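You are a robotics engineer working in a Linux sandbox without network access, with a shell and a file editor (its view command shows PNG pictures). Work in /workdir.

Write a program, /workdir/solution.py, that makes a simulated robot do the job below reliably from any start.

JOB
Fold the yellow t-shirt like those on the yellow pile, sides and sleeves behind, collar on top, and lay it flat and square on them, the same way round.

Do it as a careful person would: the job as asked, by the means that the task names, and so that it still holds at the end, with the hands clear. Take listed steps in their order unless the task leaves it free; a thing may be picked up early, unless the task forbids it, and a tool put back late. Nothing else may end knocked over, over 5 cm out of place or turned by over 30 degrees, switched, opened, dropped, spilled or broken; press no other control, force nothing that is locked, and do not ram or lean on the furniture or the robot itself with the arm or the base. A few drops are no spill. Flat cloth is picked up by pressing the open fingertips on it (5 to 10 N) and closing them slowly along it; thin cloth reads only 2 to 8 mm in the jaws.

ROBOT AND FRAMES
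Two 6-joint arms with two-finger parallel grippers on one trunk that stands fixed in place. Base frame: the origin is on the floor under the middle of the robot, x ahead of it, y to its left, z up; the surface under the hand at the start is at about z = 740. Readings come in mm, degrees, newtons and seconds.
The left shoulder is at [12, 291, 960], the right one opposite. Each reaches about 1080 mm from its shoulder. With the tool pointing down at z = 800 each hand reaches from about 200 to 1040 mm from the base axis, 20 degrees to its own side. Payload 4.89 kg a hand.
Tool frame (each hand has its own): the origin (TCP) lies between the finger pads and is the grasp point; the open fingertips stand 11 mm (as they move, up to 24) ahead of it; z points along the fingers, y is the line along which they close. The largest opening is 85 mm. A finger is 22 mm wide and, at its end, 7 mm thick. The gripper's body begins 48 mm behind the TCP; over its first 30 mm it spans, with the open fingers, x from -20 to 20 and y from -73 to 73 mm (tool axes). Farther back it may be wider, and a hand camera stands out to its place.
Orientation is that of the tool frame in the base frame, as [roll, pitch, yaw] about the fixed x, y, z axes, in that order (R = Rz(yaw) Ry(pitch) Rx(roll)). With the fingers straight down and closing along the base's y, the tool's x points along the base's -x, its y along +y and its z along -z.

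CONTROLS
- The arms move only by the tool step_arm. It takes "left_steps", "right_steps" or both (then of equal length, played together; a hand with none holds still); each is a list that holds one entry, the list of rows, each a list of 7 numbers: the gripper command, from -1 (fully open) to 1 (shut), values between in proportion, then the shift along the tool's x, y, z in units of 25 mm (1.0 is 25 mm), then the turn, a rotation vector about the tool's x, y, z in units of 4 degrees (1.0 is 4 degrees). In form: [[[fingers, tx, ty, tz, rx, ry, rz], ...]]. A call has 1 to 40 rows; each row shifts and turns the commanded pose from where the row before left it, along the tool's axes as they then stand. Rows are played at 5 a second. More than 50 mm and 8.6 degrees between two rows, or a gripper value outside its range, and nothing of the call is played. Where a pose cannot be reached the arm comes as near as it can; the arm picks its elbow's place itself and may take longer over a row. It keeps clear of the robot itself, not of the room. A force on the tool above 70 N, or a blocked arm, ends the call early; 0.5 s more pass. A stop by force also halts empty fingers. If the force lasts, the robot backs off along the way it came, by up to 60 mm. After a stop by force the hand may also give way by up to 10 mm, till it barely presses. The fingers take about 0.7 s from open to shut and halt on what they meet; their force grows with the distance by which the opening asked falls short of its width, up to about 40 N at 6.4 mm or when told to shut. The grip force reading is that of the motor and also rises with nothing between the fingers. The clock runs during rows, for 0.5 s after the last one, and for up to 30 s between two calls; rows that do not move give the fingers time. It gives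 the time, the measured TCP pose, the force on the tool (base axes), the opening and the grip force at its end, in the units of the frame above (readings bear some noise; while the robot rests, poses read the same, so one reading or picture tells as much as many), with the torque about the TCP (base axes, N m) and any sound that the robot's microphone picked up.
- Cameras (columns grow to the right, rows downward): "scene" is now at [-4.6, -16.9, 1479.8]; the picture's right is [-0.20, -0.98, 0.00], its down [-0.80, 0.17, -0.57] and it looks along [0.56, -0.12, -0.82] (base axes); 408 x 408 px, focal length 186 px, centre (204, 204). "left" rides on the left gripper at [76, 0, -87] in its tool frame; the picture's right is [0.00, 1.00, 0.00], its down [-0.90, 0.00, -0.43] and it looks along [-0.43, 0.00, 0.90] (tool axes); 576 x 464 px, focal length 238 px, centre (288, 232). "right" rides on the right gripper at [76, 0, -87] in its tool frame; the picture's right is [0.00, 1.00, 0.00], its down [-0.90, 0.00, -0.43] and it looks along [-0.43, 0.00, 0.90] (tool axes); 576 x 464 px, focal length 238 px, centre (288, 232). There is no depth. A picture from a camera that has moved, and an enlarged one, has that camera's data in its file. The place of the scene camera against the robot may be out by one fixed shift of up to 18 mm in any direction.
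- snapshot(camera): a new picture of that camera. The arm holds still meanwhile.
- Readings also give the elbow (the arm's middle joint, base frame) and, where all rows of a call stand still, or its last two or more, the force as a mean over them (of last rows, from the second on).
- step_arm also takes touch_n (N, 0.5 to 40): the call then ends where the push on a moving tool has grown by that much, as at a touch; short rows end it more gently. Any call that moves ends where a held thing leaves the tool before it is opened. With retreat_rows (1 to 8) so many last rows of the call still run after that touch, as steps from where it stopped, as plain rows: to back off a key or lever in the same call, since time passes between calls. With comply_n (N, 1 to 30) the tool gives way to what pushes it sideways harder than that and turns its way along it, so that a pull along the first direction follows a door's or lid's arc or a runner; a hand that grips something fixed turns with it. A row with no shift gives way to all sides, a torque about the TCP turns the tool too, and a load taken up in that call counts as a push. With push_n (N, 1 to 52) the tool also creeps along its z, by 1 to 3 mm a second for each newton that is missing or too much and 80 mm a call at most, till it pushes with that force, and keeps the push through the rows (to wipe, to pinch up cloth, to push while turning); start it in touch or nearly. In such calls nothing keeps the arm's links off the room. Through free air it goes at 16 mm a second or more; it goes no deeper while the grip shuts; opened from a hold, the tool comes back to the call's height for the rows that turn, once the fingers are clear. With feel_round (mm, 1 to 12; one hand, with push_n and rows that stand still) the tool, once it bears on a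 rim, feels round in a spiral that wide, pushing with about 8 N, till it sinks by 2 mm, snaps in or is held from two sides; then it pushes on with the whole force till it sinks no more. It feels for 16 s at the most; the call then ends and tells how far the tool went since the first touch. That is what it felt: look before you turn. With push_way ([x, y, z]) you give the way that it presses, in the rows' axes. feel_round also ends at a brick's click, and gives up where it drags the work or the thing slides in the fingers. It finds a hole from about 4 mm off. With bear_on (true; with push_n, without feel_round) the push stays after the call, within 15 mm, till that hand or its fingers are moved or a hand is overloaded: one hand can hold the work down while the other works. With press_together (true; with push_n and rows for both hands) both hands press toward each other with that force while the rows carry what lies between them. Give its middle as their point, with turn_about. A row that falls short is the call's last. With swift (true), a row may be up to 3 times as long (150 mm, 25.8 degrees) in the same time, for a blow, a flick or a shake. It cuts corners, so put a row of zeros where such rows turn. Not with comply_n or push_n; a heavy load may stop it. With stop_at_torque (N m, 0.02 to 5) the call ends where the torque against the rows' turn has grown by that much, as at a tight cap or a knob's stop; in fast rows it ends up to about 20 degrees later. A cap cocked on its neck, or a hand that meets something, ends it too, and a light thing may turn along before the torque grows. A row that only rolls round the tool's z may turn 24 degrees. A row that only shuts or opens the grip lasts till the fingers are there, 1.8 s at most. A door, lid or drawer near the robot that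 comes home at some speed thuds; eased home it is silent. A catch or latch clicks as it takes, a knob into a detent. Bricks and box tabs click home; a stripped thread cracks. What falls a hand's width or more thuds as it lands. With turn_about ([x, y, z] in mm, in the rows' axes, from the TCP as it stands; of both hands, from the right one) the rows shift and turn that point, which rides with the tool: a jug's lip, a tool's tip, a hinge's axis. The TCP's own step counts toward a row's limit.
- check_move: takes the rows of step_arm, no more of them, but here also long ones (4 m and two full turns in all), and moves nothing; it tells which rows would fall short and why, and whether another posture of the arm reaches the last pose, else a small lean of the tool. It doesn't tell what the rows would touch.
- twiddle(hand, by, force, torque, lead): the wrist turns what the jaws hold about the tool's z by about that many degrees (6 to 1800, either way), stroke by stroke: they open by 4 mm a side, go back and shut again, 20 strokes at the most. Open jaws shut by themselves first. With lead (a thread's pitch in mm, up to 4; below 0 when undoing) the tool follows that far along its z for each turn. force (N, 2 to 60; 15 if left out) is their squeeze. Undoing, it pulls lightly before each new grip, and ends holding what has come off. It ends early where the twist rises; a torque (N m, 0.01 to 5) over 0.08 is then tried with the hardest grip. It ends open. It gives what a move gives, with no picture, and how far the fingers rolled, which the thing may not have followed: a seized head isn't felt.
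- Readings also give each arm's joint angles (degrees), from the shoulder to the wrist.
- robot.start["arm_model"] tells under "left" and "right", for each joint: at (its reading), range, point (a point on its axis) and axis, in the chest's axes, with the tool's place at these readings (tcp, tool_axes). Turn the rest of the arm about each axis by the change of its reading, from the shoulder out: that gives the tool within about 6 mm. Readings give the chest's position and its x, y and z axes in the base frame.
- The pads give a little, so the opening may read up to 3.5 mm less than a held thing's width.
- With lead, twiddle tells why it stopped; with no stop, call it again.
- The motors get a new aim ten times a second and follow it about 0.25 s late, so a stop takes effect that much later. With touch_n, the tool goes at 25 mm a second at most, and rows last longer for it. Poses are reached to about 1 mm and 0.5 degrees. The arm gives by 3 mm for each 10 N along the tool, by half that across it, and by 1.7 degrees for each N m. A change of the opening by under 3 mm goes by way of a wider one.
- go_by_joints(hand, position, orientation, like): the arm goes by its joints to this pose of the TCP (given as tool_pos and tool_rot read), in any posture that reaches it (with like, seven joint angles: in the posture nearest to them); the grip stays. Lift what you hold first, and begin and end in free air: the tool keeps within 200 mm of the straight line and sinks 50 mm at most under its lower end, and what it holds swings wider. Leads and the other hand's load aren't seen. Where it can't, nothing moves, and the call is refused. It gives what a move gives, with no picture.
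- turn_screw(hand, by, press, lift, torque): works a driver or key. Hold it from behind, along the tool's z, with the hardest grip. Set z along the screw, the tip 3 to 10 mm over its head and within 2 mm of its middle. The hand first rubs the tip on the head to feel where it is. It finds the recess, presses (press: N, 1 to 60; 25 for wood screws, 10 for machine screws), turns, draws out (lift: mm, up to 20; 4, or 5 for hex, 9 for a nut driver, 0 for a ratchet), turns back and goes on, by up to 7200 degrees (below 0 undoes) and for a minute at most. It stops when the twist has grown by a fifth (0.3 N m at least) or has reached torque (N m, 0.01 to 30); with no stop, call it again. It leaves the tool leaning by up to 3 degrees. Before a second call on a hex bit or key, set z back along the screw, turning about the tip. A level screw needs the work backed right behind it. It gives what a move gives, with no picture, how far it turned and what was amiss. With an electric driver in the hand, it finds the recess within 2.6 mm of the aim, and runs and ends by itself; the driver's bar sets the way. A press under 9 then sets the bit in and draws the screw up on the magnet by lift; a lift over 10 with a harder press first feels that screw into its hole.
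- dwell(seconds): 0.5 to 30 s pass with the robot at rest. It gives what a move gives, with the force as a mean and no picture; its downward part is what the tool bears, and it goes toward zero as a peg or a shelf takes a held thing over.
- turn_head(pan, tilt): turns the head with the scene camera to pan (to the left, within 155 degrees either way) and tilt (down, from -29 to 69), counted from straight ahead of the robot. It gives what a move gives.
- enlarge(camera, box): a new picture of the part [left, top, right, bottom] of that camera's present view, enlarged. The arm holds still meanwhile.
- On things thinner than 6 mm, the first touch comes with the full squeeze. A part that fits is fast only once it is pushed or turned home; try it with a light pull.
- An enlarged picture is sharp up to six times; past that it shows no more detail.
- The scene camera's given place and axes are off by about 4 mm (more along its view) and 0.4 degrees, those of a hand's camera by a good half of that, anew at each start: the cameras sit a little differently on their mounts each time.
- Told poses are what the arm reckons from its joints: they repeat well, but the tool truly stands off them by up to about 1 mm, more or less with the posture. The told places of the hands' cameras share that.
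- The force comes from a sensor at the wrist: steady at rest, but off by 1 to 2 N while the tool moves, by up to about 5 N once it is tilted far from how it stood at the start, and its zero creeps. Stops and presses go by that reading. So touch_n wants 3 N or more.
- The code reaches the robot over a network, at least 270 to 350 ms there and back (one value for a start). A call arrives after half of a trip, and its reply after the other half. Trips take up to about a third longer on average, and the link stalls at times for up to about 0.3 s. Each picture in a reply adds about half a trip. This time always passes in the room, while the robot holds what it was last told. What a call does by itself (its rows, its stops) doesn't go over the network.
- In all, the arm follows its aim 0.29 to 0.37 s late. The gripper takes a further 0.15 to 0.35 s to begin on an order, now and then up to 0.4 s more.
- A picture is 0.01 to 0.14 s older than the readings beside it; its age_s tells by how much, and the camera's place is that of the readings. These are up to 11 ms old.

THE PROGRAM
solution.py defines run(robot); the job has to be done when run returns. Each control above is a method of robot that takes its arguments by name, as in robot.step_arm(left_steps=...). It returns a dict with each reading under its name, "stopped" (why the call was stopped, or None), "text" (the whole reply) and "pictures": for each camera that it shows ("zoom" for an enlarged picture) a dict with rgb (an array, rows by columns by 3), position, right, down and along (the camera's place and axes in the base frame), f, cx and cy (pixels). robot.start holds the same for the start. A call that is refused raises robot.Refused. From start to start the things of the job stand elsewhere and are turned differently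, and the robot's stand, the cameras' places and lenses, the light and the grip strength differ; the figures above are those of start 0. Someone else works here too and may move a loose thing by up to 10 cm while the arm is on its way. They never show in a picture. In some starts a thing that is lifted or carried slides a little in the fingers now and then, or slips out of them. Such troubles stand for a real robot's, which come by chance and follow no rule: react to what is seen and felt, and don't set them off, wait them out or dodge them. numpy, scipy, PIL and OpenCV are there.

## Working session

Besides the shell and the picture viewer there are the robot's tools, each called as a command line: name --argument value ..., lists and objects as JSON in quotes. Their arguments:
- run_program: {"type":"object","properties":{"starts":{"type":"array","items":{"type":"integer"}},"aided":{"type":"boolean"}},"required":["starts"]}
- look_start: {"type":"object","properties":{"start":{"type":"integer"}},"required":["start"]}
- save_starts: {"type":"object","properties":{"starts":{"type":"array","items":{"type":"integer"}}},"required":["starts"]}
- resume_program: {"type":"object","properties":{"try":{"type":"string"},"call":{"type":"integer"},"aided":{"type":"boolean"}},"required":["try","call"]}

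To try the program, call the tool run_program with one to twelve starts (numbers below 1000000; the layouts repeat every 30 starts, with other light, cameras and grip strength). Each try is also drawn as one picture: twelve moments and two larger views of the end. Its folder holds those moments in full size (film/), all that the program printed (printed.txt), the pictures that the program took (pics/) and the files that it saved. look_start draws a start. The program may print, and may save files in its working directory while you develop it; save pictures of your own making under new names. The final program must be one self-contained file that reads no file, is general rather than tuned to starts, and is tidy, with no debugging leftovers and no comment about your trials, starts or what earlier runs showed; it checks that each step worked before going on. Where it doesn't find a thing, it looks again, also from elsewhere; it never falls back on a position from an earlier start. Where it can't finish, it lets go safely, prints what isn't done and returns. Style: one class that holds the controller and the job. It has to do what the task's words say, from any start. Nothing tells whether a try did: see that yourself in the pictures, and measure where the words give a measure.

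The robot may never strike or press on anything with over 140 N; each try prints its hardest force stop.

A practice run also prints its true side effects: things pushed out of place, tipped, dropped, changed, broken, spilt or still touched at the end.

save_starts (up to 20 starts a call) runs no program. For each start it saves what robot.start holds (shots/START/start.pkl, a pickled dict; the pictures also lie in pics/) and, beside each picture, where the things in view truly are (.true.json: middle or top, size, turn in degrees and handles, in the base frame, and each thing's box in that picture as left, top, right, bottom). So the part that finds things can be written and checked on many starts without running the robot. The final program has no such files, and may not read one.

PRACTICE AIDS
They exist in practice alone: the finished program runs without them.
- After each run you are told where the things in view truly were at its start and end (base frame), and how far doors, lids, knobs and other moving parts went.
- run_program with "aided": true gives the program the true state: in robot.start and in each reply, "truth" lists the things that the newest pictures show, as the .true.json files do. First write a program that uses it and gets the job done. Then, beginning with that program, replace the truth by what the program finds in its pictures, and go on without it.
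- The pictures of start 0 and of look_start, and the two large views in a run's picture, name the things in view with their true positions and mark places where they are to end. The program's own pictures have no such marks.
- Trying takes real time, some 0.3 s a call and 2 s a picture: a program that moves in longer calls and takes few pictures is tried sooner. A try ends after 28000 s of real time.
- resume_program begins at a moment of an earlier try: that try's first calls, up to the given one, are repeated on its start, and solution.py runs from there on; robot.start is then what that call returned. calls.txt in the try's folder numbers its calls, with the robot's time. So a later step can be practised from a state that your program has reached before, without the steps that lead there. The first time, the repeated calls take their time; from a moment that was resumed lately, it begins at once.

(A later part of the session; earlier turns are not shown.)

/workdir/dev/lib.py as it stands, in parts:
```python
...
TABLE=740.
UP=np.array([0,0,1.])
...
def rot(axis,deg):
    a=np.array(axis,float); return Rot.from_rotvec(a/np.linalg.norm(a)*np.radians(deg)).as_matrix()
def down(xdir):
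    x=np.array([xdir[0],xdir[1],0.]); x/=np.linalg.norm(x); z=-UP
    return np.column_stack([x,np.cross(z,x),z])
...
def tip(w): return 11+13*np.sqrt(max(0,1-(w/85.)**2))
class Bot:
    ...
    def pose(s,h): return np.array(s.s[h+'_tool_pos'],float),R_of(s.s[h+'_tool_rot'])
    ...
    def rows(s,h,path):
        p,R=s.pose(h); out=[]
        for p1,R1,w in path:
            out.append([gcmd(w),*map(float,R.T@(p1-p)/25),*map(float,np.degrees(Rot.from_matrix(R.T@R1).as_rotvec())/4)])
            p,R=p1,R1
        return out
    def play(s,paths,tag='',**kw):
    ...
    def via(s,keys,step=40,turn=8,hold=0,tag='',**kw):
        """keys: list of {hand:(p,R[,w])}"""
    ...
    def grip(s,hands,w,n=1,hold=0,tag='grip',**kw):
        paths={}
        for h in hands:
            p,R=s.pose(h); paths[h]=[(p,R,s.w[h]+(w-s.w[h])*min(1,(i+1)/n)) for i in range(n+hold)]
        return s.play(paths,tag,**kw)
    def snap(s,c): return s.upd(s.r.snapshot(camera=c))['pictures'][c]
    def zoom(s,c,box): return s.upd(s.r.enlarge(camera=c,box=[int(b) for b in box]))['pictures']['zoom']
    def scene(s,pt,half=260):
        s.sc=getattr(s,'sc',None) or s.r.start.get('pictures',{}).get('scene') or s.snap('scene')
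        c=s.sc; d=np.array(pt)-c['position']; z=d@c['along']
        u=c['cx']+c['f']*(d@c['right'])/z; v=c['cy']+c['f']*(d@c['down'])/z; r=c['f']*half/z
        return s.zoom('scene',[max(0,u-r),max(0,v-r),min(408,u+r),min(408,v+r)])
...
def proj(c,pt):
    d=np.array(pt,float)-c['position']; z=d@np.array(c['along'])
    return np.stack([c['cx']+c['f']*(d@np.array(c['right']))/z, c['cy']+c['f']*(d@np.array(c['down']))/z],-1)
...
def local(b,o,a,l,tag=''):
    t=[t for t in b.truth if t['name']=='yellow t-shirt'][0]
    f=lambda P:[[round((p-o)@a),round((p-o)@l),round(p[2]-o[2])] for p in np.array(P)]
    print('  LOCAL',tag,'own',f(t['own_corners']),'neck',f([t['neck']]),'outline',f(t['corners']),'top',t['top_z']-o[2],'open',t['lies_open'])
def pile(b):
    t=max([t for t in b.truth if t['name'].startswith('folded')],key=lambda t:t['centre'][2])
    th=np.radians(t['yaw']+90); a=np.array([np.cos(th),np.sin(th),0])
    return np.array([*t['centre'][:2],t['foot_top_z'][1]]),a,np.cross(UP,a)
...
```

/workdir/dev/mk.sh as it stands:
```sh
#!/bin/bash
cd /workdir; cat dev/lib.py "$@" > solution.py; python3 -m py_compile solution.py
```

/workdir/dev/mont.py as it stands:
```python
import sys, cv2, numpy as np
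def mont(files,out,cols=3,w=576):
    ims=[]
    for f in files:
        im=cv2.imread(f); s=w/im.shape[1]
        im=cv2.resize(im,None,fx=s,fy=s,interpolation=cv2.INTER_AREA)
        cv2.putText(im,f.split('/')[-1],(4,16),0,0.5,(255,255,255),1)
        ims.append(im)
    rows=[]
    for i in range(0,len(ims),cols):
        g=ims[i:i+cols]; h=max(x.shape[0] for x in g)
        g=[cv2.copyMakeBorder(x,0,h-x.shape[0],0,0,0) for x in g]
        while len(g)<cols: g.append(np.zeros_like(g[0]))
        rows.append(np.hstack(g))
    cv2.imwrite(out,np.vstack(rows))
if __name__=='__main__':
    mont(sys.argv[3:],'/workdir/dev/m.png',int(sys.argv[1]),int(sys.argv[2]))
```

```bash
cd /workdir; head -c 5500 runs/008_start0/printed.txt; python3 dev/mont.py 5 360 $(ls runs/008_start0/pics/*.png | grep -v /000_)
```

```text
over t 2.5  | l [671.6, -84.7, 939.9] F[-0.2, 0.7, 0.0] w30.0 g0.1 | r [287.0, -118.3, 940.4] F[-0.3, -0.7, 0.2] w30.0 g0.1
above t 4.7  | l [671.0, -85.6, 777.7] F[-0.5, 0.5, 0.7] w30.0 g0.1 | r [287.8, -117.0, 776.9] F[0.0, -0.5, 0.0] w30.0 g0.1
press t 7.1  | l [671.5, -85.7, 765.7] F[-1.8, 1.5, 8.3] w30.0 g0.2 | r [287.5, -117.0, 765.5] F[-1.0, -0.5, 10.9] w30.0 g0.7
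close t 15.7  | l [672.0, -86.1, 766.5] F[-0.9, 1.6, 6.6] w3.2 g30.5 | r [288.0, -116.4, 766.4] F[-1.6, -1.3, 12.2] w4.8 g6.7
lift t 19.5  | l [683.3, -230.3, 924.5] F[-0.2, 0.1, -0.1] w3.2 g30.3 | r [300.4, -262.1, 925.1] F[-0.2, 0.0, -0.3] w4.8 g6.5
  LOCAL up own [[-1, -42, 107], [0, -151, 2], [344, -241, 2], [348, -38, 15]] neck [[434, -55, 79]] outline [[-1, -42, 107], [0, -151, 2], [344, -241, 2], [452, -62, 27]] top 173.0 open 0.4
lay t 24.8  | l [669.6, -42.0, 773.1] F[-0.7, -0.8, 0.6] w3.2 g30.1 | r [283.6, -71.9, 772.1] F[0.5, -0.8, 1.2] w4.8 g6.7
  LOCAL down own [[0, 91, 2], [2, -111, 2], [349, -197, 2], [347, 2, 1]] neck [[436, 55, 2]] outline [[1, 139, 7], [2, -111, 2], [349, -197, 2], [433, 134, 8]] top 22.0 open 0.8
grip t 32.1  | l [669.5, -42.1, 773.0] F[-0.2, 0.3, -0.5] w30.4 g0.0 | r [283.7, -71.8, 772.3] F[-0.6, 0.2, 0.2] w29.6 g0.0
away t 34.6  | l [667.8, -41.0, 985.8] F[-0.3, 0.3, -0.3] w30.4 g0.2 | r [283.9, -71.4, 986.0] F[-0.3, -0.1, -0.3] w29.6 g0.1
 t 37.7  | l [500.4, 279.8, 1000.8] F[0.1, -0.1, -0.2] w85.2 g0.1 | r [624.6, -191.7, 980.1] F[-0.7, -0.1, -0.1] w85.2 g0.2
  LOCAL after1 own [[2, 29, 2], [0, -166, 2], [347, -253, 2], [344, -54, 1]] neck [[433, 0, 2]] outline [[1, 88, 16], [0, -166, 2], [347, -253, 2], [423, 87, 16]] top 20.0 open 0.8
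 t 40.0  | l [500.3, 279.5, 1001.0] F[0.0, 0.0, -0.1] w85.2 g0.0 | r [649.9, -330.2, 1000.3] F[-0.6, 0.1, -0.3] w85.2 g0.0
over t 44.2  | l [300.2, -246.4, 938.9] F[0.4, 0.6, 0.2] w30.4 g0.1 | r [685.1, -212.3, 940.5] F[-0.4, 0.0, 0.2] w30.0 g0.1
above t 46.4  | l [300.8, -246.0, 778.1] F[-0.3, 0.2, 0.5] w30.4 g0.0 | r [684.4, -212.4, 776.8] F[-0.2, 0.0, 0.5] w30.0 g0.1
press t 48.9  | l [300.9, -246.6, 765.9] F[-0.9, 1.8, 8.8] w30.8 g0.3 | r [684.7, -212.4, 765.3] F[-2.3, -0.9, 8.5] w30.4 g0.5
close t 59.1  | l [301.1, -246.5, 766.4] F[-0.7, -0.4, 8.5] w4.8 g5.0 | r [684.4, -212.6, 766.3] F[-0.1, -0.3, 6.9] w3.6 g30.2
lift t 62.9  | l [287.6, -101.8, 925.1] F[0.3, -0.4, -0.5] w4.8 g4.6 | r [672.1, -69.8, 926.8] F[-0.4, -2.3, 0.0] w3.2 g29.9
  LOCAL up own [[2, 26, 2], [-2, 43, 104], [344, 35, 12], [344, -62, 5]] neck [[433, 60, 82]] outline [[3, 94, 6], [2, 26, 2], [344, -62, 5], [449, 75, 30]] top 173.0 open 0.28
lay t 67.9  | l [304.5, -291.5, 773.0] F[0.0, 0.7, 1.0] w4.8 g4.4 | r [688.4, -257.1, 772.5] F[-0.7, 0.7, 1.8] w3.2 g28.6
  LOCAL down own [[4, -23, 2], [0, -89, 2], [342, -7, 5], [345, -103, 1]] neck [[432, -57, 2]] outline [[4, 42, 11], [1, -141, 9], [430, -135, 4], [421, 40, 8]] top 22.0 open 0.54
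grip t 71.0  | l [304.6, -291.5, 773.2] F[0.0, 0.5, 0.1] w29.6 g0.0 | r [688.2, -257.1, 772.3] F[-0.6, 0.0, -0.2] w30.0 g0.2
away t 73.3  | l [305.4, -292.0, 978.9] F[0.0, 0.1, -0.2] w29.6 g0.0 | r [687.7, -256.9, 985.5] F[-0.6, -0.3, -0.8] w30.0 g0.0
     ['left hand out of reach, approached as far as the arm can: row 6 (row 6: the arm would meet the other arm; short by 8.0 mm and 0.0 degrees)']
 t 76.5  | l [349.8, 100.6, 999.9] F[0.0, -0.3, 0.1] w29.6 g0.0 | r [687.9, -256.7, 985.4] F[-0.6, 0.2, -0.6] w30.0 g0.0
 t 78.8  | l [500.1, 279.6, 1000.9] F[0.2, 0.0, -0.1] w85.2 g0.1 | r [625.5, -182.5, 980.7] F[-0.2, -0.5, 0.2] w85.2 g0.1
  LOCAL after2 own [[5, 22, 2], [1, -36, 2], [341, 38, 5], [344, -58, 1]] neck [[431, -10, 2]] outline [[4, 88, 10], [3, -96, 17], [425, -97, 14], [421, 86, 6]] top 22.0 open 0.54
over t 84.2  | l [487.1, -115.4, 858.7] F[0.3, 0.6, 0.7] w29.6 g0.1 | r [497.6, -259.3, 859.7] F[0.3, -0.7, -0.5] w30.0 g0.2
above t 85.8  | l [485.1, -115.0, 791.1] F[0.6, 1.1, 1.2] w29.6 g0.0 | r [497.6, -259.1, 791.3] F[1.0, 0.1, -0.6] w30.0 g0.0
press t 88.2  | l [485.3, -115.9, 783.0] F[0.1, 1.0, 0.9] w29.6 g0.1 | r [497.2, -256.7, 774.9] F[0.8, -0.7, -0.3] w30.0 g0.0
close t 102.0  | l [486.2, -119.0, 768.8] F[-0.2, 1.5, 7.1] w1.2 g21.7 | r [498.3, -255.4, 769.6] F[0.7, -0.3, 6.9] w5.6 g27.3
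lift t 106.5  | l [486.9, -116.8, 1051.1] F[0.3, 0.6, 0.1] w1.2 g20.8 | r [497.3, -254.5, 1051.2] F[-1.2, -0.9, -1.4] w3.6 g39.8
  LOCAL hang own [[196, 80, 71], [205, -53, 72], [217, 18, 137], [208, 52, 83]] neck [[235, -25, 74]] outline [[166, 102, 90], [168, -85, 83], [259, -102, 95], [247, 128, 104]] top 297.0 open 0.12
carry t 113.0  | l [645.4, 333.5, 1068.3] F[0.5, 0.3, 0.5] w1.2 g20.9 | r [675.4, 192.0, 1068.5] F[0.8, -0.7, -0.9] w3.2 g39.9
  LOCAL over pile own [[115, 83, 46], [121, -62, 47], [141, 12, 111], [128, 54, 58]] neck [[154, -28, 48]] outline [[85, 100, 75], [81, -84, 60], [178, -102, 68], [164, 127, 78]] top 273.0 open 0.13
lay t 117.2  | l [534.5, 311.1, 931.7] F[0.1, 0.8, 0.5] w1.2 g20.6 | r [561.8, 168.8, 932.1] F[0.8, -0.2, -0.9] w3.2 g39.8
  LOCAL half own [[111, 80, -27], [127, -71, -21], [75, 6, 4], [117, 54, -20]] neck [[135, -30, -40]] outline [[18, 90, 50], [6, -96, 101], [144, -115, -14], [116, 106, -32]] top 136.0 open 0.2
lay t 121.3  | l [408.5, 286.8, 814.9] F[0.8, 0.6, 1.4] w1.2 g20.9 | r [438.8, 145.8, 818.7] F[3.0, 0.3, 8.1] w3.2 g39.8
  LOCAL down own [[102, 82, 14], [88, -75, 14], [32, 5, 10], [89, 57, 10]] neck [[103, -28, 5]] outline [[-109, 81, 9], [-111, -97, 12], [80, -114, 27], [70, 130, 17]] top 42.0 open 
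```

View /workdir/dev/m.png

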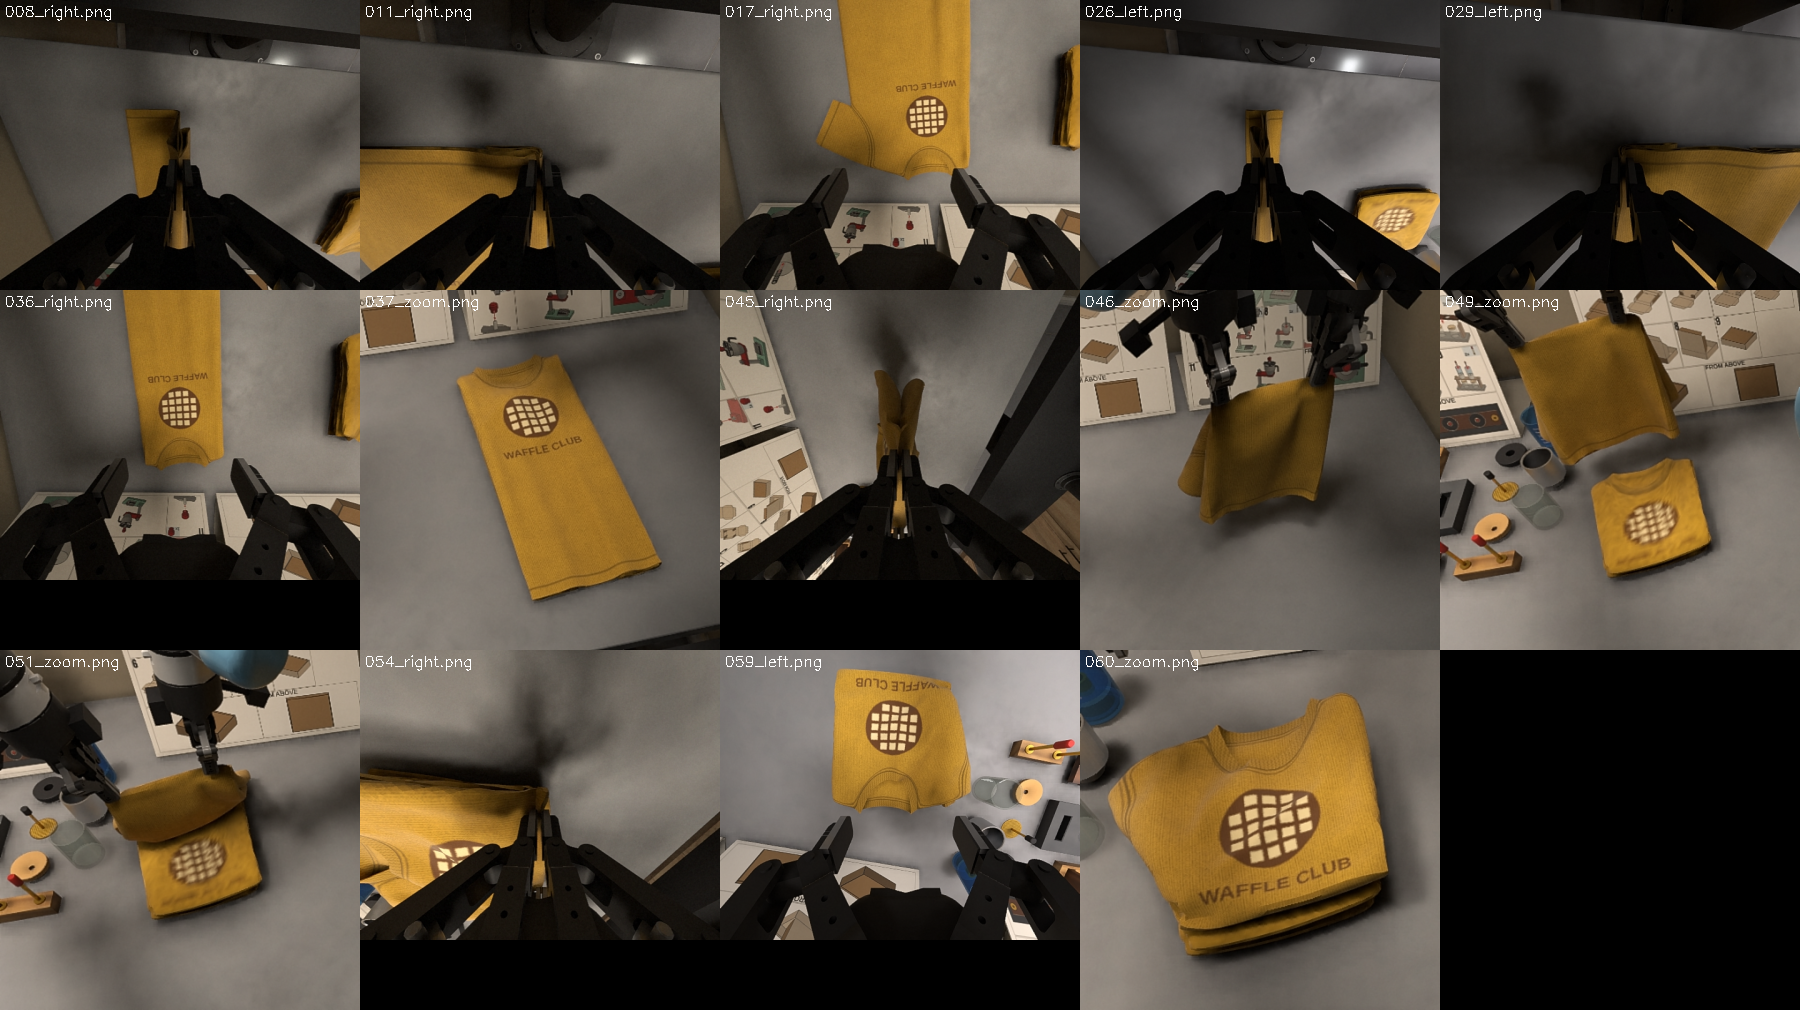

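```bash
cd /workdir; sed -n 24,32p runs/008_start0/calls.txt
cat >> dev/lib.py <<'E'
SG={'left':1,'right':-1}
def strip(b):
    t=[t for t in b.truth if t['name']=='yellow t-shirt'][0]
    c=np.array(t['corners']); al=c[:,0]; lo=c[np.argsort(al)[:2]].mean(0); hi=c[np.argsort(al)[2:]].mean(0)
    o=np.array([*lo[:2],TABLE]); a=hi-lo; a[2]=0; a/=np.linalg.norm(a); return o,a,np.cross(UP,a)
def pinch2(b,P,R,W,F=8,up=8,n=4,pre=[]):
    hs=list(P)
    b.via(pre+[{h:(P[h]-R[h][:,2]*(tip(W)+up+30),R[h],W) for h in hs}],tag='over')
    b.via([{h:(P[h]-R[h][:,2]*(tip(W)+up),R[h],W) for h in hs}],step=15,tag='above')
    b.grip(hs,W,n=5,push_n=F,tag='press')
    b.grip(hs,0,n=n,push_n=F,tag='close')
    return {h:b.pose(h)[0] for h in hs}
E
cat > dev/e4.py <<'E'
def run(robot):
    b=Bot(robot); b.snap('right'); o,a,l=strip(b); pc,pa,pl=pile(b); local(b,o,a,l,'strip')
    sg=SG; W=45; Y=66
    R={h:rot(a,-10*sg[h])@down(l*sg[h]) for h in H}
    P={h:o+a*398+l*sg[h]*Y for h in H}
    G=pinch2(b,P,R,W,F=9,up=10,pre=[{h:(P[h]+UP*200+l*sg[h]*60,R[h],W) for h in H}])
    b.snap('left'); b.snap('right')
    def ori(a,l,t): return {h:rot(l,-t)@rot(a,-10*sg[h])@down(l*sg[h]) for h in H}
    R1=ori(a,l,20)
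    b.via([{h:(G[h]+UP*60-a*10,R[h]) for h in H},{h:(G[h]+UP*250-a*150,R1[h]) for h in H},{h:(G[h]+UP*470-a*230,R1[h]) for h in H}],step=25,hold=2,tag='lift')
    b.snap('right'); b.scene(o+a*170+UP*250,330); local(b,o,a,l,'hang')
    def at(x,z,t):
        R=ori(pa,pl,t); return {h:(pc+pa*x+pl*sg[h]*Y+UP*(z+24),R[h]) for h in H}
    b.via([at(105,425,35)],step=25,hold=4,tag='carry')
    b.scene(pc+UP*220,330); local(b,pc,pa,pl,'over pile')
    b.via([at(105,405,35),at(-105,195,0)],step=15,tag='lay')
    b.scene(pc+UP*100,280); local(b,pc,pa,pl,'half')
    b.via([at(-60,175,0),at(70,40,0),at(82,18,0)],step=15,hold=1,tag='lay')
    b.snap('right'); local(b,pc,pa,pl,'down')
    b.grip(H,30,n=1,hold=1)
    b.via([at(82,60,0),at(82,200,0)],tag='away')
    b.via([{'right':(np.array([450,-250,1000.]),down([-1,0]),85),'left':(pc+pa*80+UP*170,rot(pl,15)@down(-pa),85)}])
    b.snap('left'); local(b,pc,pa,pl,'end'); b.scene(pc,170); print(pile(b),pc)
E
dev/mk.sh dev/e4.py
```

```text
24 76.5 s step_arm
25 78.8 s step_arm
26 79.1 s snapshot
27 79.6 s enlarge
28 84.2 s step_arm
29 85.8 s step_arm
30 88.2 s step_arm
31 102.0 s step_arm
32 106.5 s step_arm
```

resume_program --try "008_start0" --call 26 --aided true

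```text
start 0: the program ran to its end; ended at 130 s after 22 calls; force stops 0; side effects: none; picture: runs/009_start0/film.png
truly, at the start (base frame, mm): yellow t-shirt middle [506.0, -191.0, 742.0], its own corners (two of the hem, then the upper outer ends) [[261.0, -46.0, 742.0], [290.0, -377.0, 742.0], [642.0, -433.0, 743.0], [598.0, 70.0, 743.0]], the middle of its top edge [708.0, -174.0, 742.0], 100% lying open; leaflet middle [882.0, 120.0, 873.0], turned -90.0 degrees; folded yellow t-shirt middle [529.0, 237.0, 771.0], turned -79.0 degrees; folded yellow t-shirt middle [539.0, 249.0, 750.0], turned -82.0 degrees; grounds cup middle [657.0, 428.0, 774.0], turned -90.0 degrees; water tank middle [743.0, 428.0, 787.0], turned -90.0 degrees; coffee flask middle [570.0, 428.0, 776.0], turned -90.0 degrees
truly, at the end (base frame, mm): yellow t-shirt middle [531.0, 236.0, 794.0], its own corners (two of the hem, then the upper outer ends) [[601.0, 343.0, 757.0], [620.0, 178.0, 783.0], [507.0, 226.0, 786.0], [458.0, 335.0, 751.0]], the middle of its top edge [624.0, 245.0, 790.0], 30% lying open; folded yellow t-shirt middle [529.0, 237.0, 771.0], turned -79.0 degrees; folded yellow t-shirt middle [539.0, 249.0, 750.0], turned -82.0 degrees; coffee flask middle [570.0, 428.0, 776.0], turned -90.0 degrees; grounds cup middle [657.0, 428.0, 774.0], turned -90.0 degrees; water tank middle [743.0, 428.0, 787.0], turned -90.0 degrees; drip needle middle [480.0, 477.0, 792.0], turned 90.0 degrees; leaflet middle [882.0, 120.0, 873.0], turned -90.0 degrees; mesh filter middle [647.0, 515.0, 770.0], turned 90.0 degrees; cork funnel middle [560.0, 515.0, 748.0], turned 90.0 degrees; drip needle middle [480.0, 533.0, 792.0], turned 90.0 degrees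; tank lid middle [733.0, 515.0, 748.0], turned 90.0 degrees
21, -92, 14], [417, 92, 6]] top 22.0 open 0.54
over t 84.2  | l [671.6, -94.7, 801.5] F[0.3, 0.7, 1.0] w45.2 g0.1 | r [683.7, -248.4, 801.1] F[0.5, -0.8, -0.6] w45.2 g0.0
above t 85.8  | l [671.1, -100.8, 771.1] F[0.8, 1.3, 1.2] w45.2 g0.1 | r [683.0, -242.9, 771.4] F[1.3, -0.2, -1.1] w45.2 g0.1
press t 87.8  | l [671.0, -101.4, 766.9] F[0.4, 1.8, 5.7] w45.2 g0.8 | r [682.9, -241.7, 766.1] F[0.2, -2.1, 7.8] w45.6 g1.7
close t 95.5  | l [671.8, -102.6, 769.4] F[0.2, -1.0, 9.1] w4.0 g39.4 | r [683.4, -241.1, 769.2] F[0.7, 0.1, 9.9] w6.8 g13.7
lift t 102.5  | l [443.9, -122.3, 1235.1] F[-0.9, 1.6, 1.1] w4.0 g39.5 | r [454.0, -258.6, 1235.3] F[1.2, -0.2, -1.6] w4.4 g39.8
  LOCAL hang own [[182, 100, 80], [142, -79, 86], [206, 6, 366], [168, 128, 325]] neck [[196, -7, 464]] outline [[147, 120, 316], [146, -83, 108], [219, -71, 340], [210, 117, 309]] top 490.0 open 0.11
carry t 109.7  | l [621.1, 321.2, 1229.1] F[-2.5, 2.3, 1.5] w3.6 g40.2 | r [645.1, 192.0, 1232.4] F[1.8, -1.0, -1.3] w4.4 g39.8
  LOCAL over pile own [[126, 98, 35], [97, -82, 42], [147, 6, 322], [103, 119, 277]] neck [[140, -10, 426]] outline [[89, 113, 268], [100, -86, 64], [167, -71, 299], [153, 113, 263]] top 446.0 open 0.1
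lay t 115.6  | l [413.8, 282.2, 1000.7] F[0.5, 0.7, 0.6] w3.6 g40.2 | r [439.3, 150.5, 1001.1] F[1.5, -0.4, -0.9] w4.4 g39.6
  LOCAL half own [[90, 91, -25], [79, -80, 3], [-82, 3, 84], [-119, 127, 48]] neck [[-90, -10, 180]] outline [[-138, 117, 39], [-118, -97, 72], [88, -87, 4], [90, 104, -14]] top 213.0 open 0.35
lay t 121.1  | l [596.8, 316.9, 824.5] F[-0.1, 1.0, 1.2] w3.6 g39.7 | r [621.1, 188.3, 823.9] F[-0.3, -0.3, 1.0] w4.4 g39.9
  LOCAL down own [[90, 91, -25], [83, -77, 0], [-23, -6, 5], [-51, 111, -29]] neck [[96, -9, 9]] outline [[-68, 129, -15], [-75, -121, -9], [91, -85, 1], [92, 104, -22]] top 50.0 open 0.29
grip t 123.4  | l [596.8, 316.9, 824.6] F[0.3, 1.1, 1.1] w29.6 g0.0 | r [621.0, 188.4, 823.6] F[1.1, -0.4, -0.3] w30.4 g0.0
away t 125.6  | l [597.2, 317.3, 1005.6] F[-0.3, 0.6, 0.2] w29.6 g0.0 | r [622.0, 188.1, 1005.8] F[0.6, -0.2, -0.9] w30.4 g0.1
 t 129.2  | l [608.1, 251.9, 952.0] F[1.0, -0.4, -0.7] w85.2 g0.0 | r [449.0, -249.7, 1000.6] F[-0.1, 0.0, 0.2] w85.2 g0.0
  LOCAL end own [[91, 90, -25], [78, -75, 1], [-24, -7, 4], [-51, 110, -31]] neck [[95, -10, 8]] outline [[-69, 127, -17], [-78, -117, -17], [109, -81, 22], [91, 105, -22]] top 50.0 open 0.3
(array([529., 237., 782.]), array([1. , 0.2, 0. ]), array([-0.2,  1. ,  0. ])) [529. 237. 782.]
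```

```bash
cd /workdir; D=$(ls -d runs/* | tail -1); cut -c1-260 $D/printed.txt | head -14; ls $D/pics/*.png | tr '\n' ' '; python3 dev/mont.py 5 360 $(ls $D/pics/*.png | tail -10)
```

```text
  LOCAL strip own [[1, 26, 2], [-2, -32, 2], [337, 43, 5], [340, -53, 1]] neck [[428, -5, 2]] outline [[0, 92, 10], [0, -92, 17], [421, -92, 14], [417, 92, 6]] top 22.0 open 0.54
over t 84.2  | l [671.6, -94.7, 801.5] F[0.3, 0.7, 1.0] w45.2 g0.1 | r [683.7, -248.4, 801.1] F[0.5, -0.8, -0.6] w45.2 g0.0
above t 85.8  | l [671.1, -100.8, 771.1] F[0.8, 1.3, 1.2] w45.2 g0.1 | r [683.0, -242.9, 771.4] F[1.3, -0.2, -1.1] w45.2 g0.1
press t 87.8  | l [671.0, -101.4, 766.9] F[0.4, 1.8, 5.7] w45.2 g0.8 | r [682.9, -241.7, 766.1] F[0.2, -2.1, 7.8] w45.6 g1.7
close t 95.5  | l [671.8, -102.6, 769.4] F[0.2, -1.0, 9.1] w4.0 g39.4 | r [683.4, -241.1, 769.2] F[0.7, 0.1, 9.9] w6.8 g13.7
lift t 102.5  | l [443.9, -122.3, 1235.1] F[-0.9, 1.6, 1.1] w4.0 g39.5 | r [454.0, -258.6, 1235.3] F[1.2, -0.2, -1.6] w4.4 g39.8
  LOCAL hang own [[182, 100, 80], [142, -79, 86], [206, 6, 366], [168, 128, 325]] neck [[196, -7, 464]] outline [[147, 120, 316], [146, -83, 108], [219, -71, 340], [210, 117, 309]] top 490.0 open 0.11
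carry t 109.7  | l [621.1, 321.2, 1229.1] F[-2.5, 2.3, 1.5] w3.6 g40.2 | r [645.1, 192.0, 1232.4] F[1.8, -1.0, -1.3] w4.4 g39.8
  LOCAL over pile own [[126, 98, 35], [97, -82, 42], [147, 6, 322], [103, 119, 277]] neck [[140, -10, 426]] outline [[89, 113, 268], [100, -86, 64], [167, -71, 299], [153, 113, 263]] top 446.0 open 0.1
lay t 115.6  | l [413.8, 282.2, 1000.7] F[0.5, 0.7, 0.6] w3.6 g40.2 | r [439.3, 150.5, 1001.1] F[1.5, -0.4, -0.9] w4.4 g39.6
  LOCAL half own [[90, 91, -25], [79, -80, 3], [-82, 3, 84], [-119, 127, 48]] neck [[-90, -10, 180]] outline [[-138, 117, 39], [-118, -97, 72], [88, -87, 4], [90, 104, -14]] top 213.0 open 0.35
lay t 121.1  | l [596.8, 316.9, 824.5] F[-0.1, 1.0, 1.2] w3.6 g39.7 | r [621.1, 188.3, 823.9] F[-0.3, -0.3, 1.0] w4.4 g39.9
  LOCAL down own [[90, 91, -25], [83, -77, 0], [-23, -6, 5], [-51, 111, -29]] neck [[96, -9, 9]] outline [[-68, 129, -15], [-75, -121, -9], [91, -85, 1], [92, 104, -22]] top 50.0 open 0.29
grip t 123.4  | l [596.8, 316.9, 824.6] F[0.3, 1.1, 1.1] w29.6 g0.0 | r [621.0, 188.4, 823.6] F[1.1, -0.4, -0.3] w30.4 g0.0
runs/009_start0/pics/037_right.png runs/009_start0/pics/038_right.png runs/009_start0/pics/045_left.png runs/009_start0/pics/046_right.png runs/009_start0/pics/049_right.png runs/009_start0/pics/050_scene.png runs/009_start0/pics/051_zoom.png runs/009_start0/pics/054_zoom.png runs/009_start0/pics/057_zoom.png runs/009_start0/pics/059_right.png runs/009_start0/pics/064_left.png runs/009_start0/pics/065_zoom.png 
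```

View /workdir/dev/m.png

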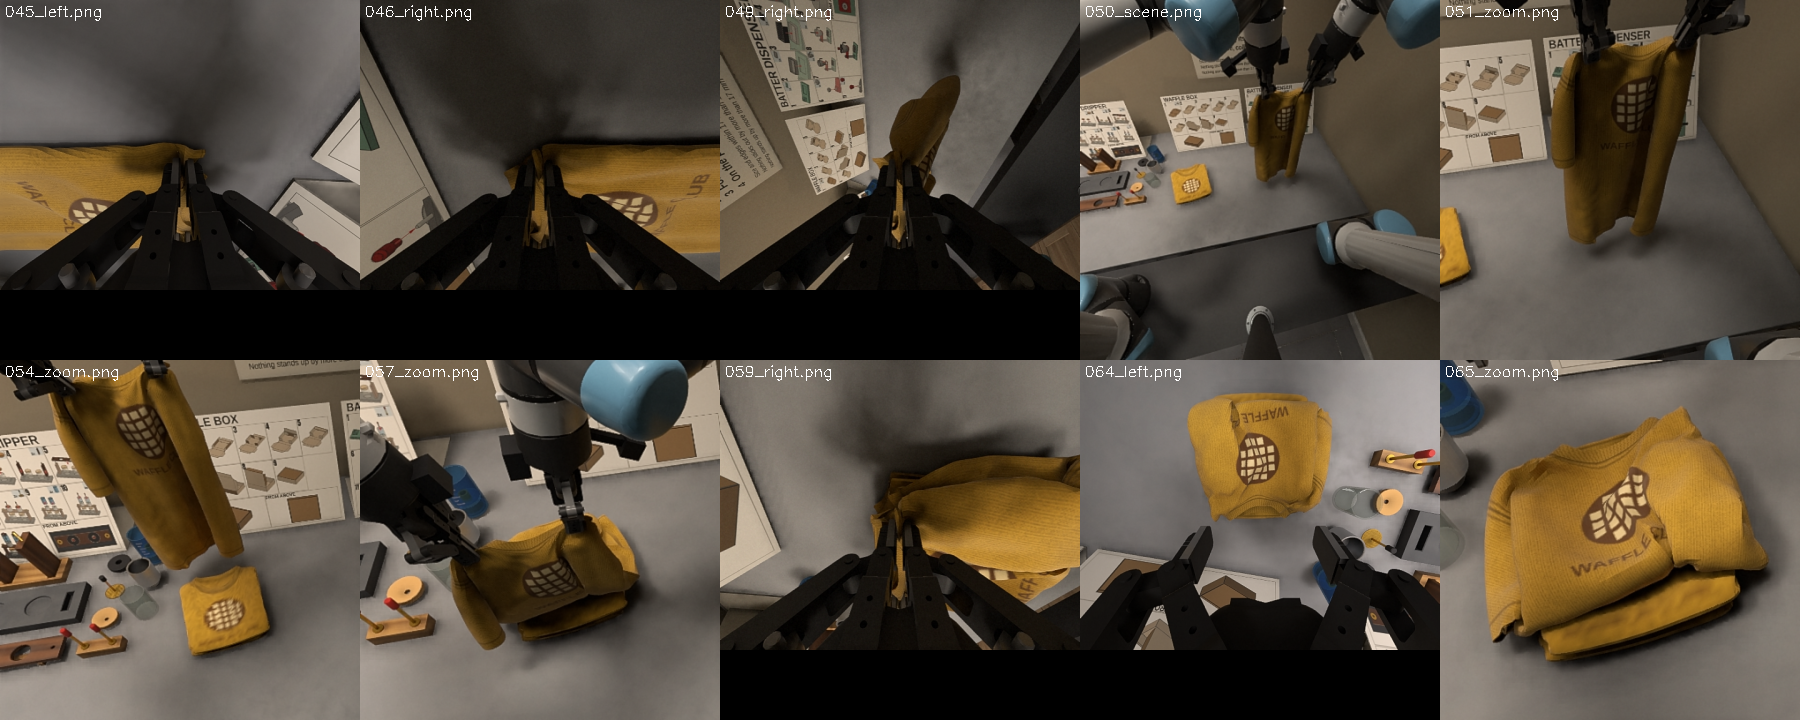

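```bash
cd /workdir
cat >> dev/lib.py <<'E'
def close(b,hs,W,F,n):
    paths={}
    for h in hs:
        p,R=b.pose(h); paths[h]=[(p+R[:,0]*0.3*(i%2==0),R,W*max(0,1-(i+1)/n)) for i in range(n+4)]
    return b.play(paths,'close',push_n=F)
def pinch3(b,P,R,W,F=8,up=8,n=10,pre=[]):
    hs=list(P)
    b.via(pre+[{h:(P[h]-R[h][:,2]*(tip(W)+up+25),R[h],W) for h in hs},{h:(P[h]-R[h][:,2]*(tip(W)+up+6),R[h],W) for h in hs},{h:(P[h]-R[h][:,2]*(tip(W)+up),R[h],W) for h in hs}],tag='over')
    b.grip(hs,W,n=6,push_n=F,tag='press')
    close(b,hs,W,F,n)
    return {h:b.pose(h)[0] for h in hs}
E
cat > dev/e5.py <<'E'
def run(robot):
    b=Bot(robot); b.snap('right'); o,a,l=strip(b); pc,pa,pl=pile(b)
    sg=SG; W=70; Y=62
    R={h:rot(a,-10*sg[h])@down(l*sg[h]) for h in H}
    P={h:o+a*212+l*sg[h]*Y for h in H}
    G=pinch3(b,P,R,W,F=9,up=10,n=14,pre=[{h:(P[h]+UP*200+l*sg[h]*60,R[h],W) for h in H}])
    b.snap('left'); b.snap('right')
    b.via([{h:(G[h]+UP*60+l*sg[h]*2,R[h]) for h in H}],step=20,tag='lift')
    b.snap('left'); b.snap('right')
    b.via([{h:(G[h]+UP*275+l*sg[h]*2,R[h]) for h in H}],step=25,hold=2,tag='lift')
    b.scene(o+a*212+UP*150,200); local(b,o,a,l,'hang')
    R={h:rot(pa,-10*sg[h])@down(pl*sg[h]) for h in H}
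    def at(x,z): return {h:(pc+pa*x+pl*sg[h]*(Y+6)+UP*(z+24),R[h]) for h in H}
    b.via([at(115,240)],step=30,hold=2,tag='carry')
    b.scene(pc+UP*120,230); local(b,pc,pa,pl,'over pile')
    b.via([at(115,205),at(-90,20),at(-100,14)],step=15,hold=1,tag='lay')
    b.snap('right'); local(b,pc,pa,pl,'down')
    b.grip(H,30,n=1,hold=1)
    b.via([at(-125,40),at(-125,200)],tag='away')
    b.via([{'right':(np.array([450,-250,1000.]),down([-1,0]),85),'left':(pc+pa*80+UP*170,rot(pl,15)@down(-pa),85)}])
    b.snap('left'); local(b,pc,pa,pl,'end'); b.scene(pc,170); print(pile(b),pc)
E
dev/mk.sh dev/e5.py
cat > dev/last.sh <<'E'
#!/bin/bash
# last.sh npics cols width
cd /workdir; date; D=$(ls -d runs/* | tail -1); echo $D; python3 dev/mont.py ${2:-5} ${3:-360} $(ls $D/pics/*.png | tail -${1:-10})
E
chmod +x dev/last.sh
```

```text
(no output)
```

resume_program --try "008_start0" --call 26 --aided true

```text
start 0: the program ran to its end; ended at 123 s after 21 calls; force stops 0; side effects: none; picture: runs/010_start0/film.png
truly, at the start (base frame, mm): yellow t-shirt middle [506.0, -191.0, 742.0], its own corners (two of the hem, then the upper outer ends) [[261.0, -46.0, 742.0], [290.0, -377.0, 742.0], [642.0, -433.0, 743.0], [598.0, 70.0, 743.0]], the middle of its top edge [708.0, -174.0, 742.0], 100% lying open; leaflet middle [882.0, 120.0, 873.0], turned -90.0 degrees; folded yellow t-shirt middle [529.0, 237.0, 771.0], turned -79.0 degrees; folded yellow t-shirt middle [539.0, 249.0, 750.0], turned -82.0 degrees; grounds cup middle [657.0, 428.0, 774.0], turned -90.0 degrees; water tank middle [743.0, 428.0, 787.0], turned -90.0 degrees; coffee flask middle [570.0, 428.0, 776.0], turned -90.0 degrees
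truly, at the end (base frame, mm): yellow t-shirt middle [497.0, 228.0, 796.0], its own corners (two of the hem, then the upper outer ends) [[583.0, 293.0, 791.0], [577.0, 205.0, 803.0], [559.0, 253.0, 799.0], [534.0, 222.0, 788.0]], the middle of its top edge [604.0, 244.0, 783.0], 29% lying open; folded yellow t-shirt middle [526.0, 236.0, 771.0], turned -79.0 degrees; folded yellow t-shirt middle [537.0, 248.0, 750.0], turned -82.0 degrees; coffee flask middle [570.0, 428.0, 776.0], turned -90.0 degrees; grounds cup middle [657.0, 428.0, 774.0], turned -90.0 degrees; water tank middle [743.0, 428.0, 787.0], turned -90.0 degrees; drip needle middle [480.0, 477.0, 792.0], turned 90.0 degrees; leaflet middle [882.0, 120.0, 873.0], turned -90.0 degrees; mesh filter middle [647.0, 515.0, 770.0], turned 90.0 degrees; cork funnel middle [560.0, 515.0, 748.0], turned 90.0 degrees; drip needle middle [480.0, 533.0, 792.0], turned 90.0 degrees; tank lid middle [733.0, 515.0, 748.0], turned 90.0 degrees
over t 84.6  | l [487.3, -120.7, 768.0] F[0.5, 1.4, 1.3] w70.4 g0.1 | r [497.0, -254.0, 768.1] F[0.7, -0.7, -0.4] w70.4 g0.0
press t 87.5  | l [488.0, -121.3, 761.7] F[-0.5, 1.4, 6.1] w70.8 g1.3 | r [497.7, -252.7, 760.9] F[0.4, -1.4, 8.8] w70.4 g2.8
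close t 94.9  | l [487.8, -120.8, 769.6] F[1.3, 0.6, 8.9] w8.0 g23.0 | r [497.8, -253.5, 768.9] F[1.8, -0.9, 10.0] w7.2 g23.0
lift t 97.9  | l [487.3, -118.7, 825.7] F[0.6, 0.1, -0.1] w7.2 g20.8 | r [497.8, -255.7, 826.2] F[0.9, -0.1, -1.0] w7.2 g22.1
lift t 102.1  | l [487.2, -119.3, 1045.1] F[0.5, 0.3, 0.2] w7.2 g20.5 | r [497.9, -255.4, 1043.2] F[0.5, -0.5, -1.0] w7.2 g22.1
  LOCAL hang own [[203, 37, 96], [183, -37, 96], [225, 19, 149], [196, -11, 148]] neck [[237, -3, 97]] outline [[182, 91, 102], [167, -89, 103], [251, -97, 110], [257, 94, 115]] top 312.0 open 0.1
carry t 107.7  | l [626.3, 327.2, 1046.6] F[0.2, -0.4, 0.5] w7.2 g20.9 | r [654.2, 192.3, 1047.7] F[0.9, -0.5, -1.4] w7.2 g22.0
  LOCAL over pile own [[106, 35, 56], [86, -38, 59], [130, 18, 110], [102, -15, 109]] neck [[141, -5, 58]] outline [[80, 86, 62], [72, -88, 65], [155, -98, 73], [156, 93, 74]] top 271.0 open 0.1
lay t 114.0  | l [417.6, 284.3, 821.8] F[1.5, 1.3, 3.1] w7.2 g20.4 | r [443.4, 150.3, 821.1] F[1.2, -0.1, 0.3] w7.2 g22.4
  LOCAL down own [[62, 44, 12], [38, -41, 23], [30, 9, 20], [2, -16, 6]] neck [[72, -8, 1]] outline [[-104, 90, 31], [-105, -97, 12], [73, -97, 21], [67, 93, 10]] top 47.0 open 0.25
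grip t 116.4  | l [416.8, 284.5, 821.3] F[0.4, 0.9, 0.9] w30.4 g0.0 | r [443.4, 150.1, 819.8] F[0.5, -0.6, -0.7] w30.4 g0.2
away t 118.5  | l [393.7, 280.2, 1005.5] F[0.0, 0.8, 0.4] w30.4 g0.0 | r [419.7, 146.3, 1006.4] F[0.2, -0.6, -1.6] w30.4 g0.0
 t 122.3  | l [607.2, 252.2, 952.0] F[0.5, -0.8, -0.5] w85.2 g0.0 | r [452.3, -249.8, 1000.5] F[-0.5, 0.4, 0.4] w85.2 g0.1
  LOCAL end own [[64, 45, 9], [41, -41, 21], [33, 10, 17], [2, -16, 6]] neck [[75, -7, 1]] outline [[-128, 85, 16], [-131, -96, 11], [76, -96, 18], [69, 93, 9]] top 38.0 open 0.29
(array([526., 236., 782.]), array([1. , 0.2, 0. ]), array([-0.2,  1. ,  0. ])) [529. 237. 782.]
```

```bash
cd /workdir; dev/last.sh 10
```

```text
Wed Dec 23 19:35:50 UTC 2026
runs/010_start0
```

View /workdir/dev/m.png

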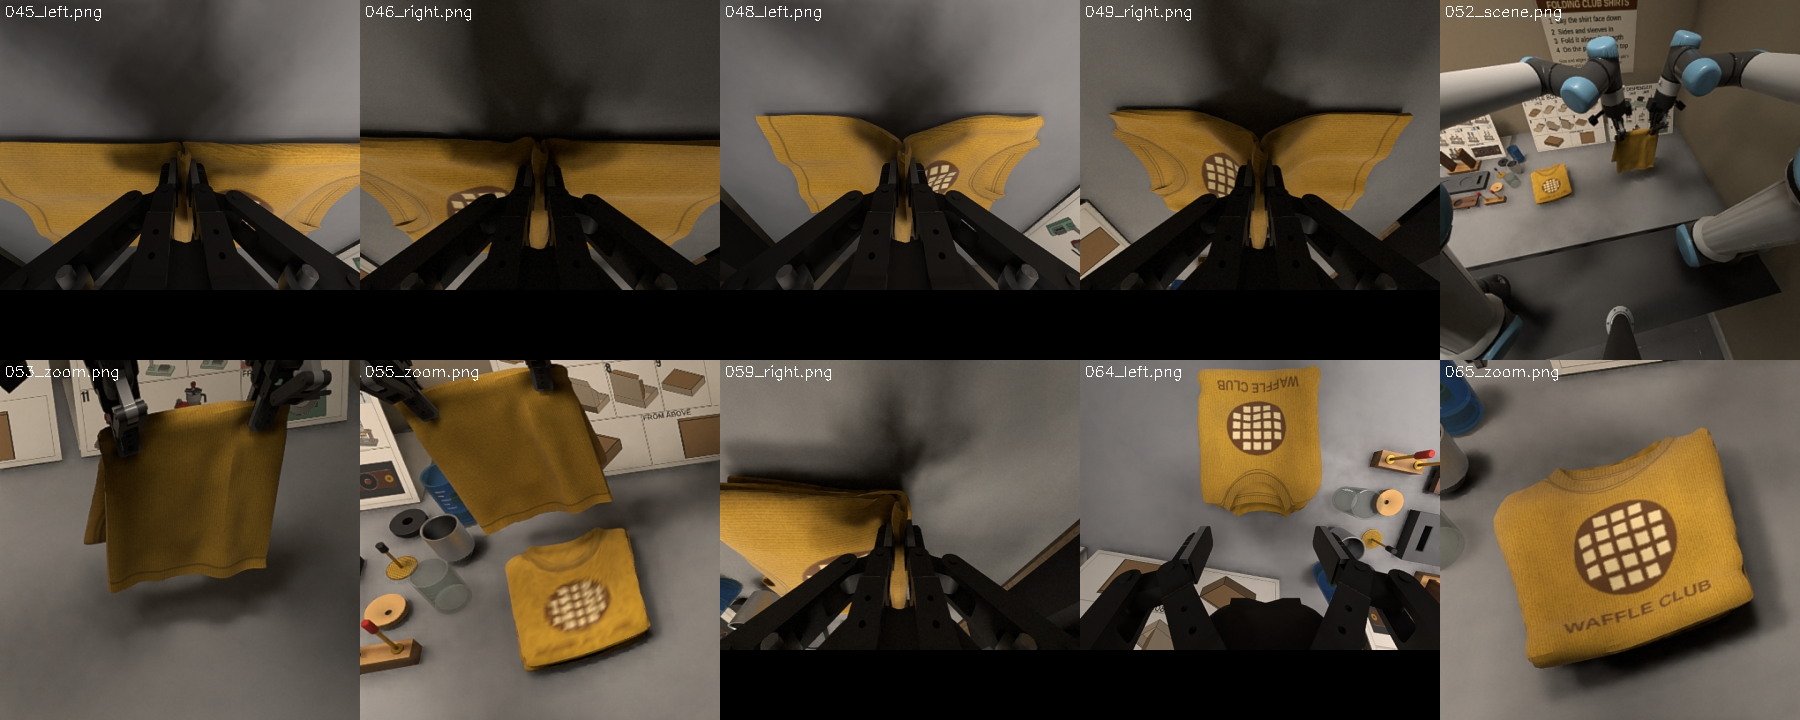

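```bash
cd /workdir
cat >> dev/lib.py <<'E'
def sideview(b,h,pc,d,dist=260,z=70):
    cam=pc-d*dist+UP*z
    R=np.column_stack([UP,np.cross(d,UP),d])
    R=rot(np.cross(UP,d),42)@R
    return cam-R@np.array([76,0,-87.]),R
E
cat > dev/e6.py <<'E'
def run(robot):
    b=Bot(robot); b.snap('right'); o,a,l=strip(b); pc,pa,pl=pile(b)
    sg=SG; W=70; Y=62
    R={h:rot(a,-10*sg[h])@down(l*sg[h]) for h in H}
    P={h:o+a*200+l*sg[h]*Y for h in H}
    G=pinch3(b,P,R,W,F=9,up=8,n=10,pre=[{h:(P[h]+UP*200+l*sg[h]*60,R[h],W) for h in H}])
    b.via([{h:(G[h]+UP*60+l*sg[h]*2,R[h]) for h in H},{h:(G[h]+UP*280+l*sg[h]*2,R[h]) for h in H}],step=30,tag='lift')
    R={h:rot(pa,-10*sg[h])@down(pl*sg[h]) for h in H}
    def at(x,z,y=Y+6,w=None): return {h:(pc+pa*x+pl*sg[h]*y+UP*(z+24),R[h])+(() if w is None else (w,)) for h in H}
    b.via([at(100,240)],step=35,hold=2,tag='carry')
    local(b,pc,pa,pl,'over pile')
    b.via([at(100,200),at(-78,24),at(-86,18)],step=20,hold=1,tag='lay')
    b.snap('right'); local(b,pc,pa,pl,'down')
    b.grip(H,30,n=1,hold=1)
    b.via([at(-111,42),at(-111,70)],tag='away')
    b.snap('right'); local(b,pc,pa,pl,'released')
    for x,y in ((-98,80),(-40,82),(25,82),(80,82)):
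        b.via([at(x,50,y,0),at(x,22,y,0)],step=25)
        b.grip(H,0,n=8,push_n=8,tag='press')
        b.via([at(x,50,y,0)],step=25)
        b.snap('right'); local(b,pc,pa,pl,'pressed')
    b.via([at(0,150,120,85)])
    b.via([{'right':(np.array([450,-250,1000.]),down([-1,0]),85),'left':(pc+pa*50+UP*170,rot(pl,15)@down(-pa),85)}])
    b.snap('left'); local(b,pc,pa,pl,'end'); b.scene(pc,170); print(pile(b),pc)
    b.via([{'left':(pc+UP*250,down(-pa),85),'right':(pc-pl*300+UP*200,down(pl),85)},{'left':(pc+UP*250,down(-pa),85),'right':(*sideview(b,'right',pc,pl,330,110),85)}])
    c=b.snap('right'); u=proj(c,pc+UP*10); b.zoom('right',[u[0]-130,u[1]-70,u[0]+130,u[1]+70])
E
dev/mk.sh dev/e6.py
```

```text
(no output)
```

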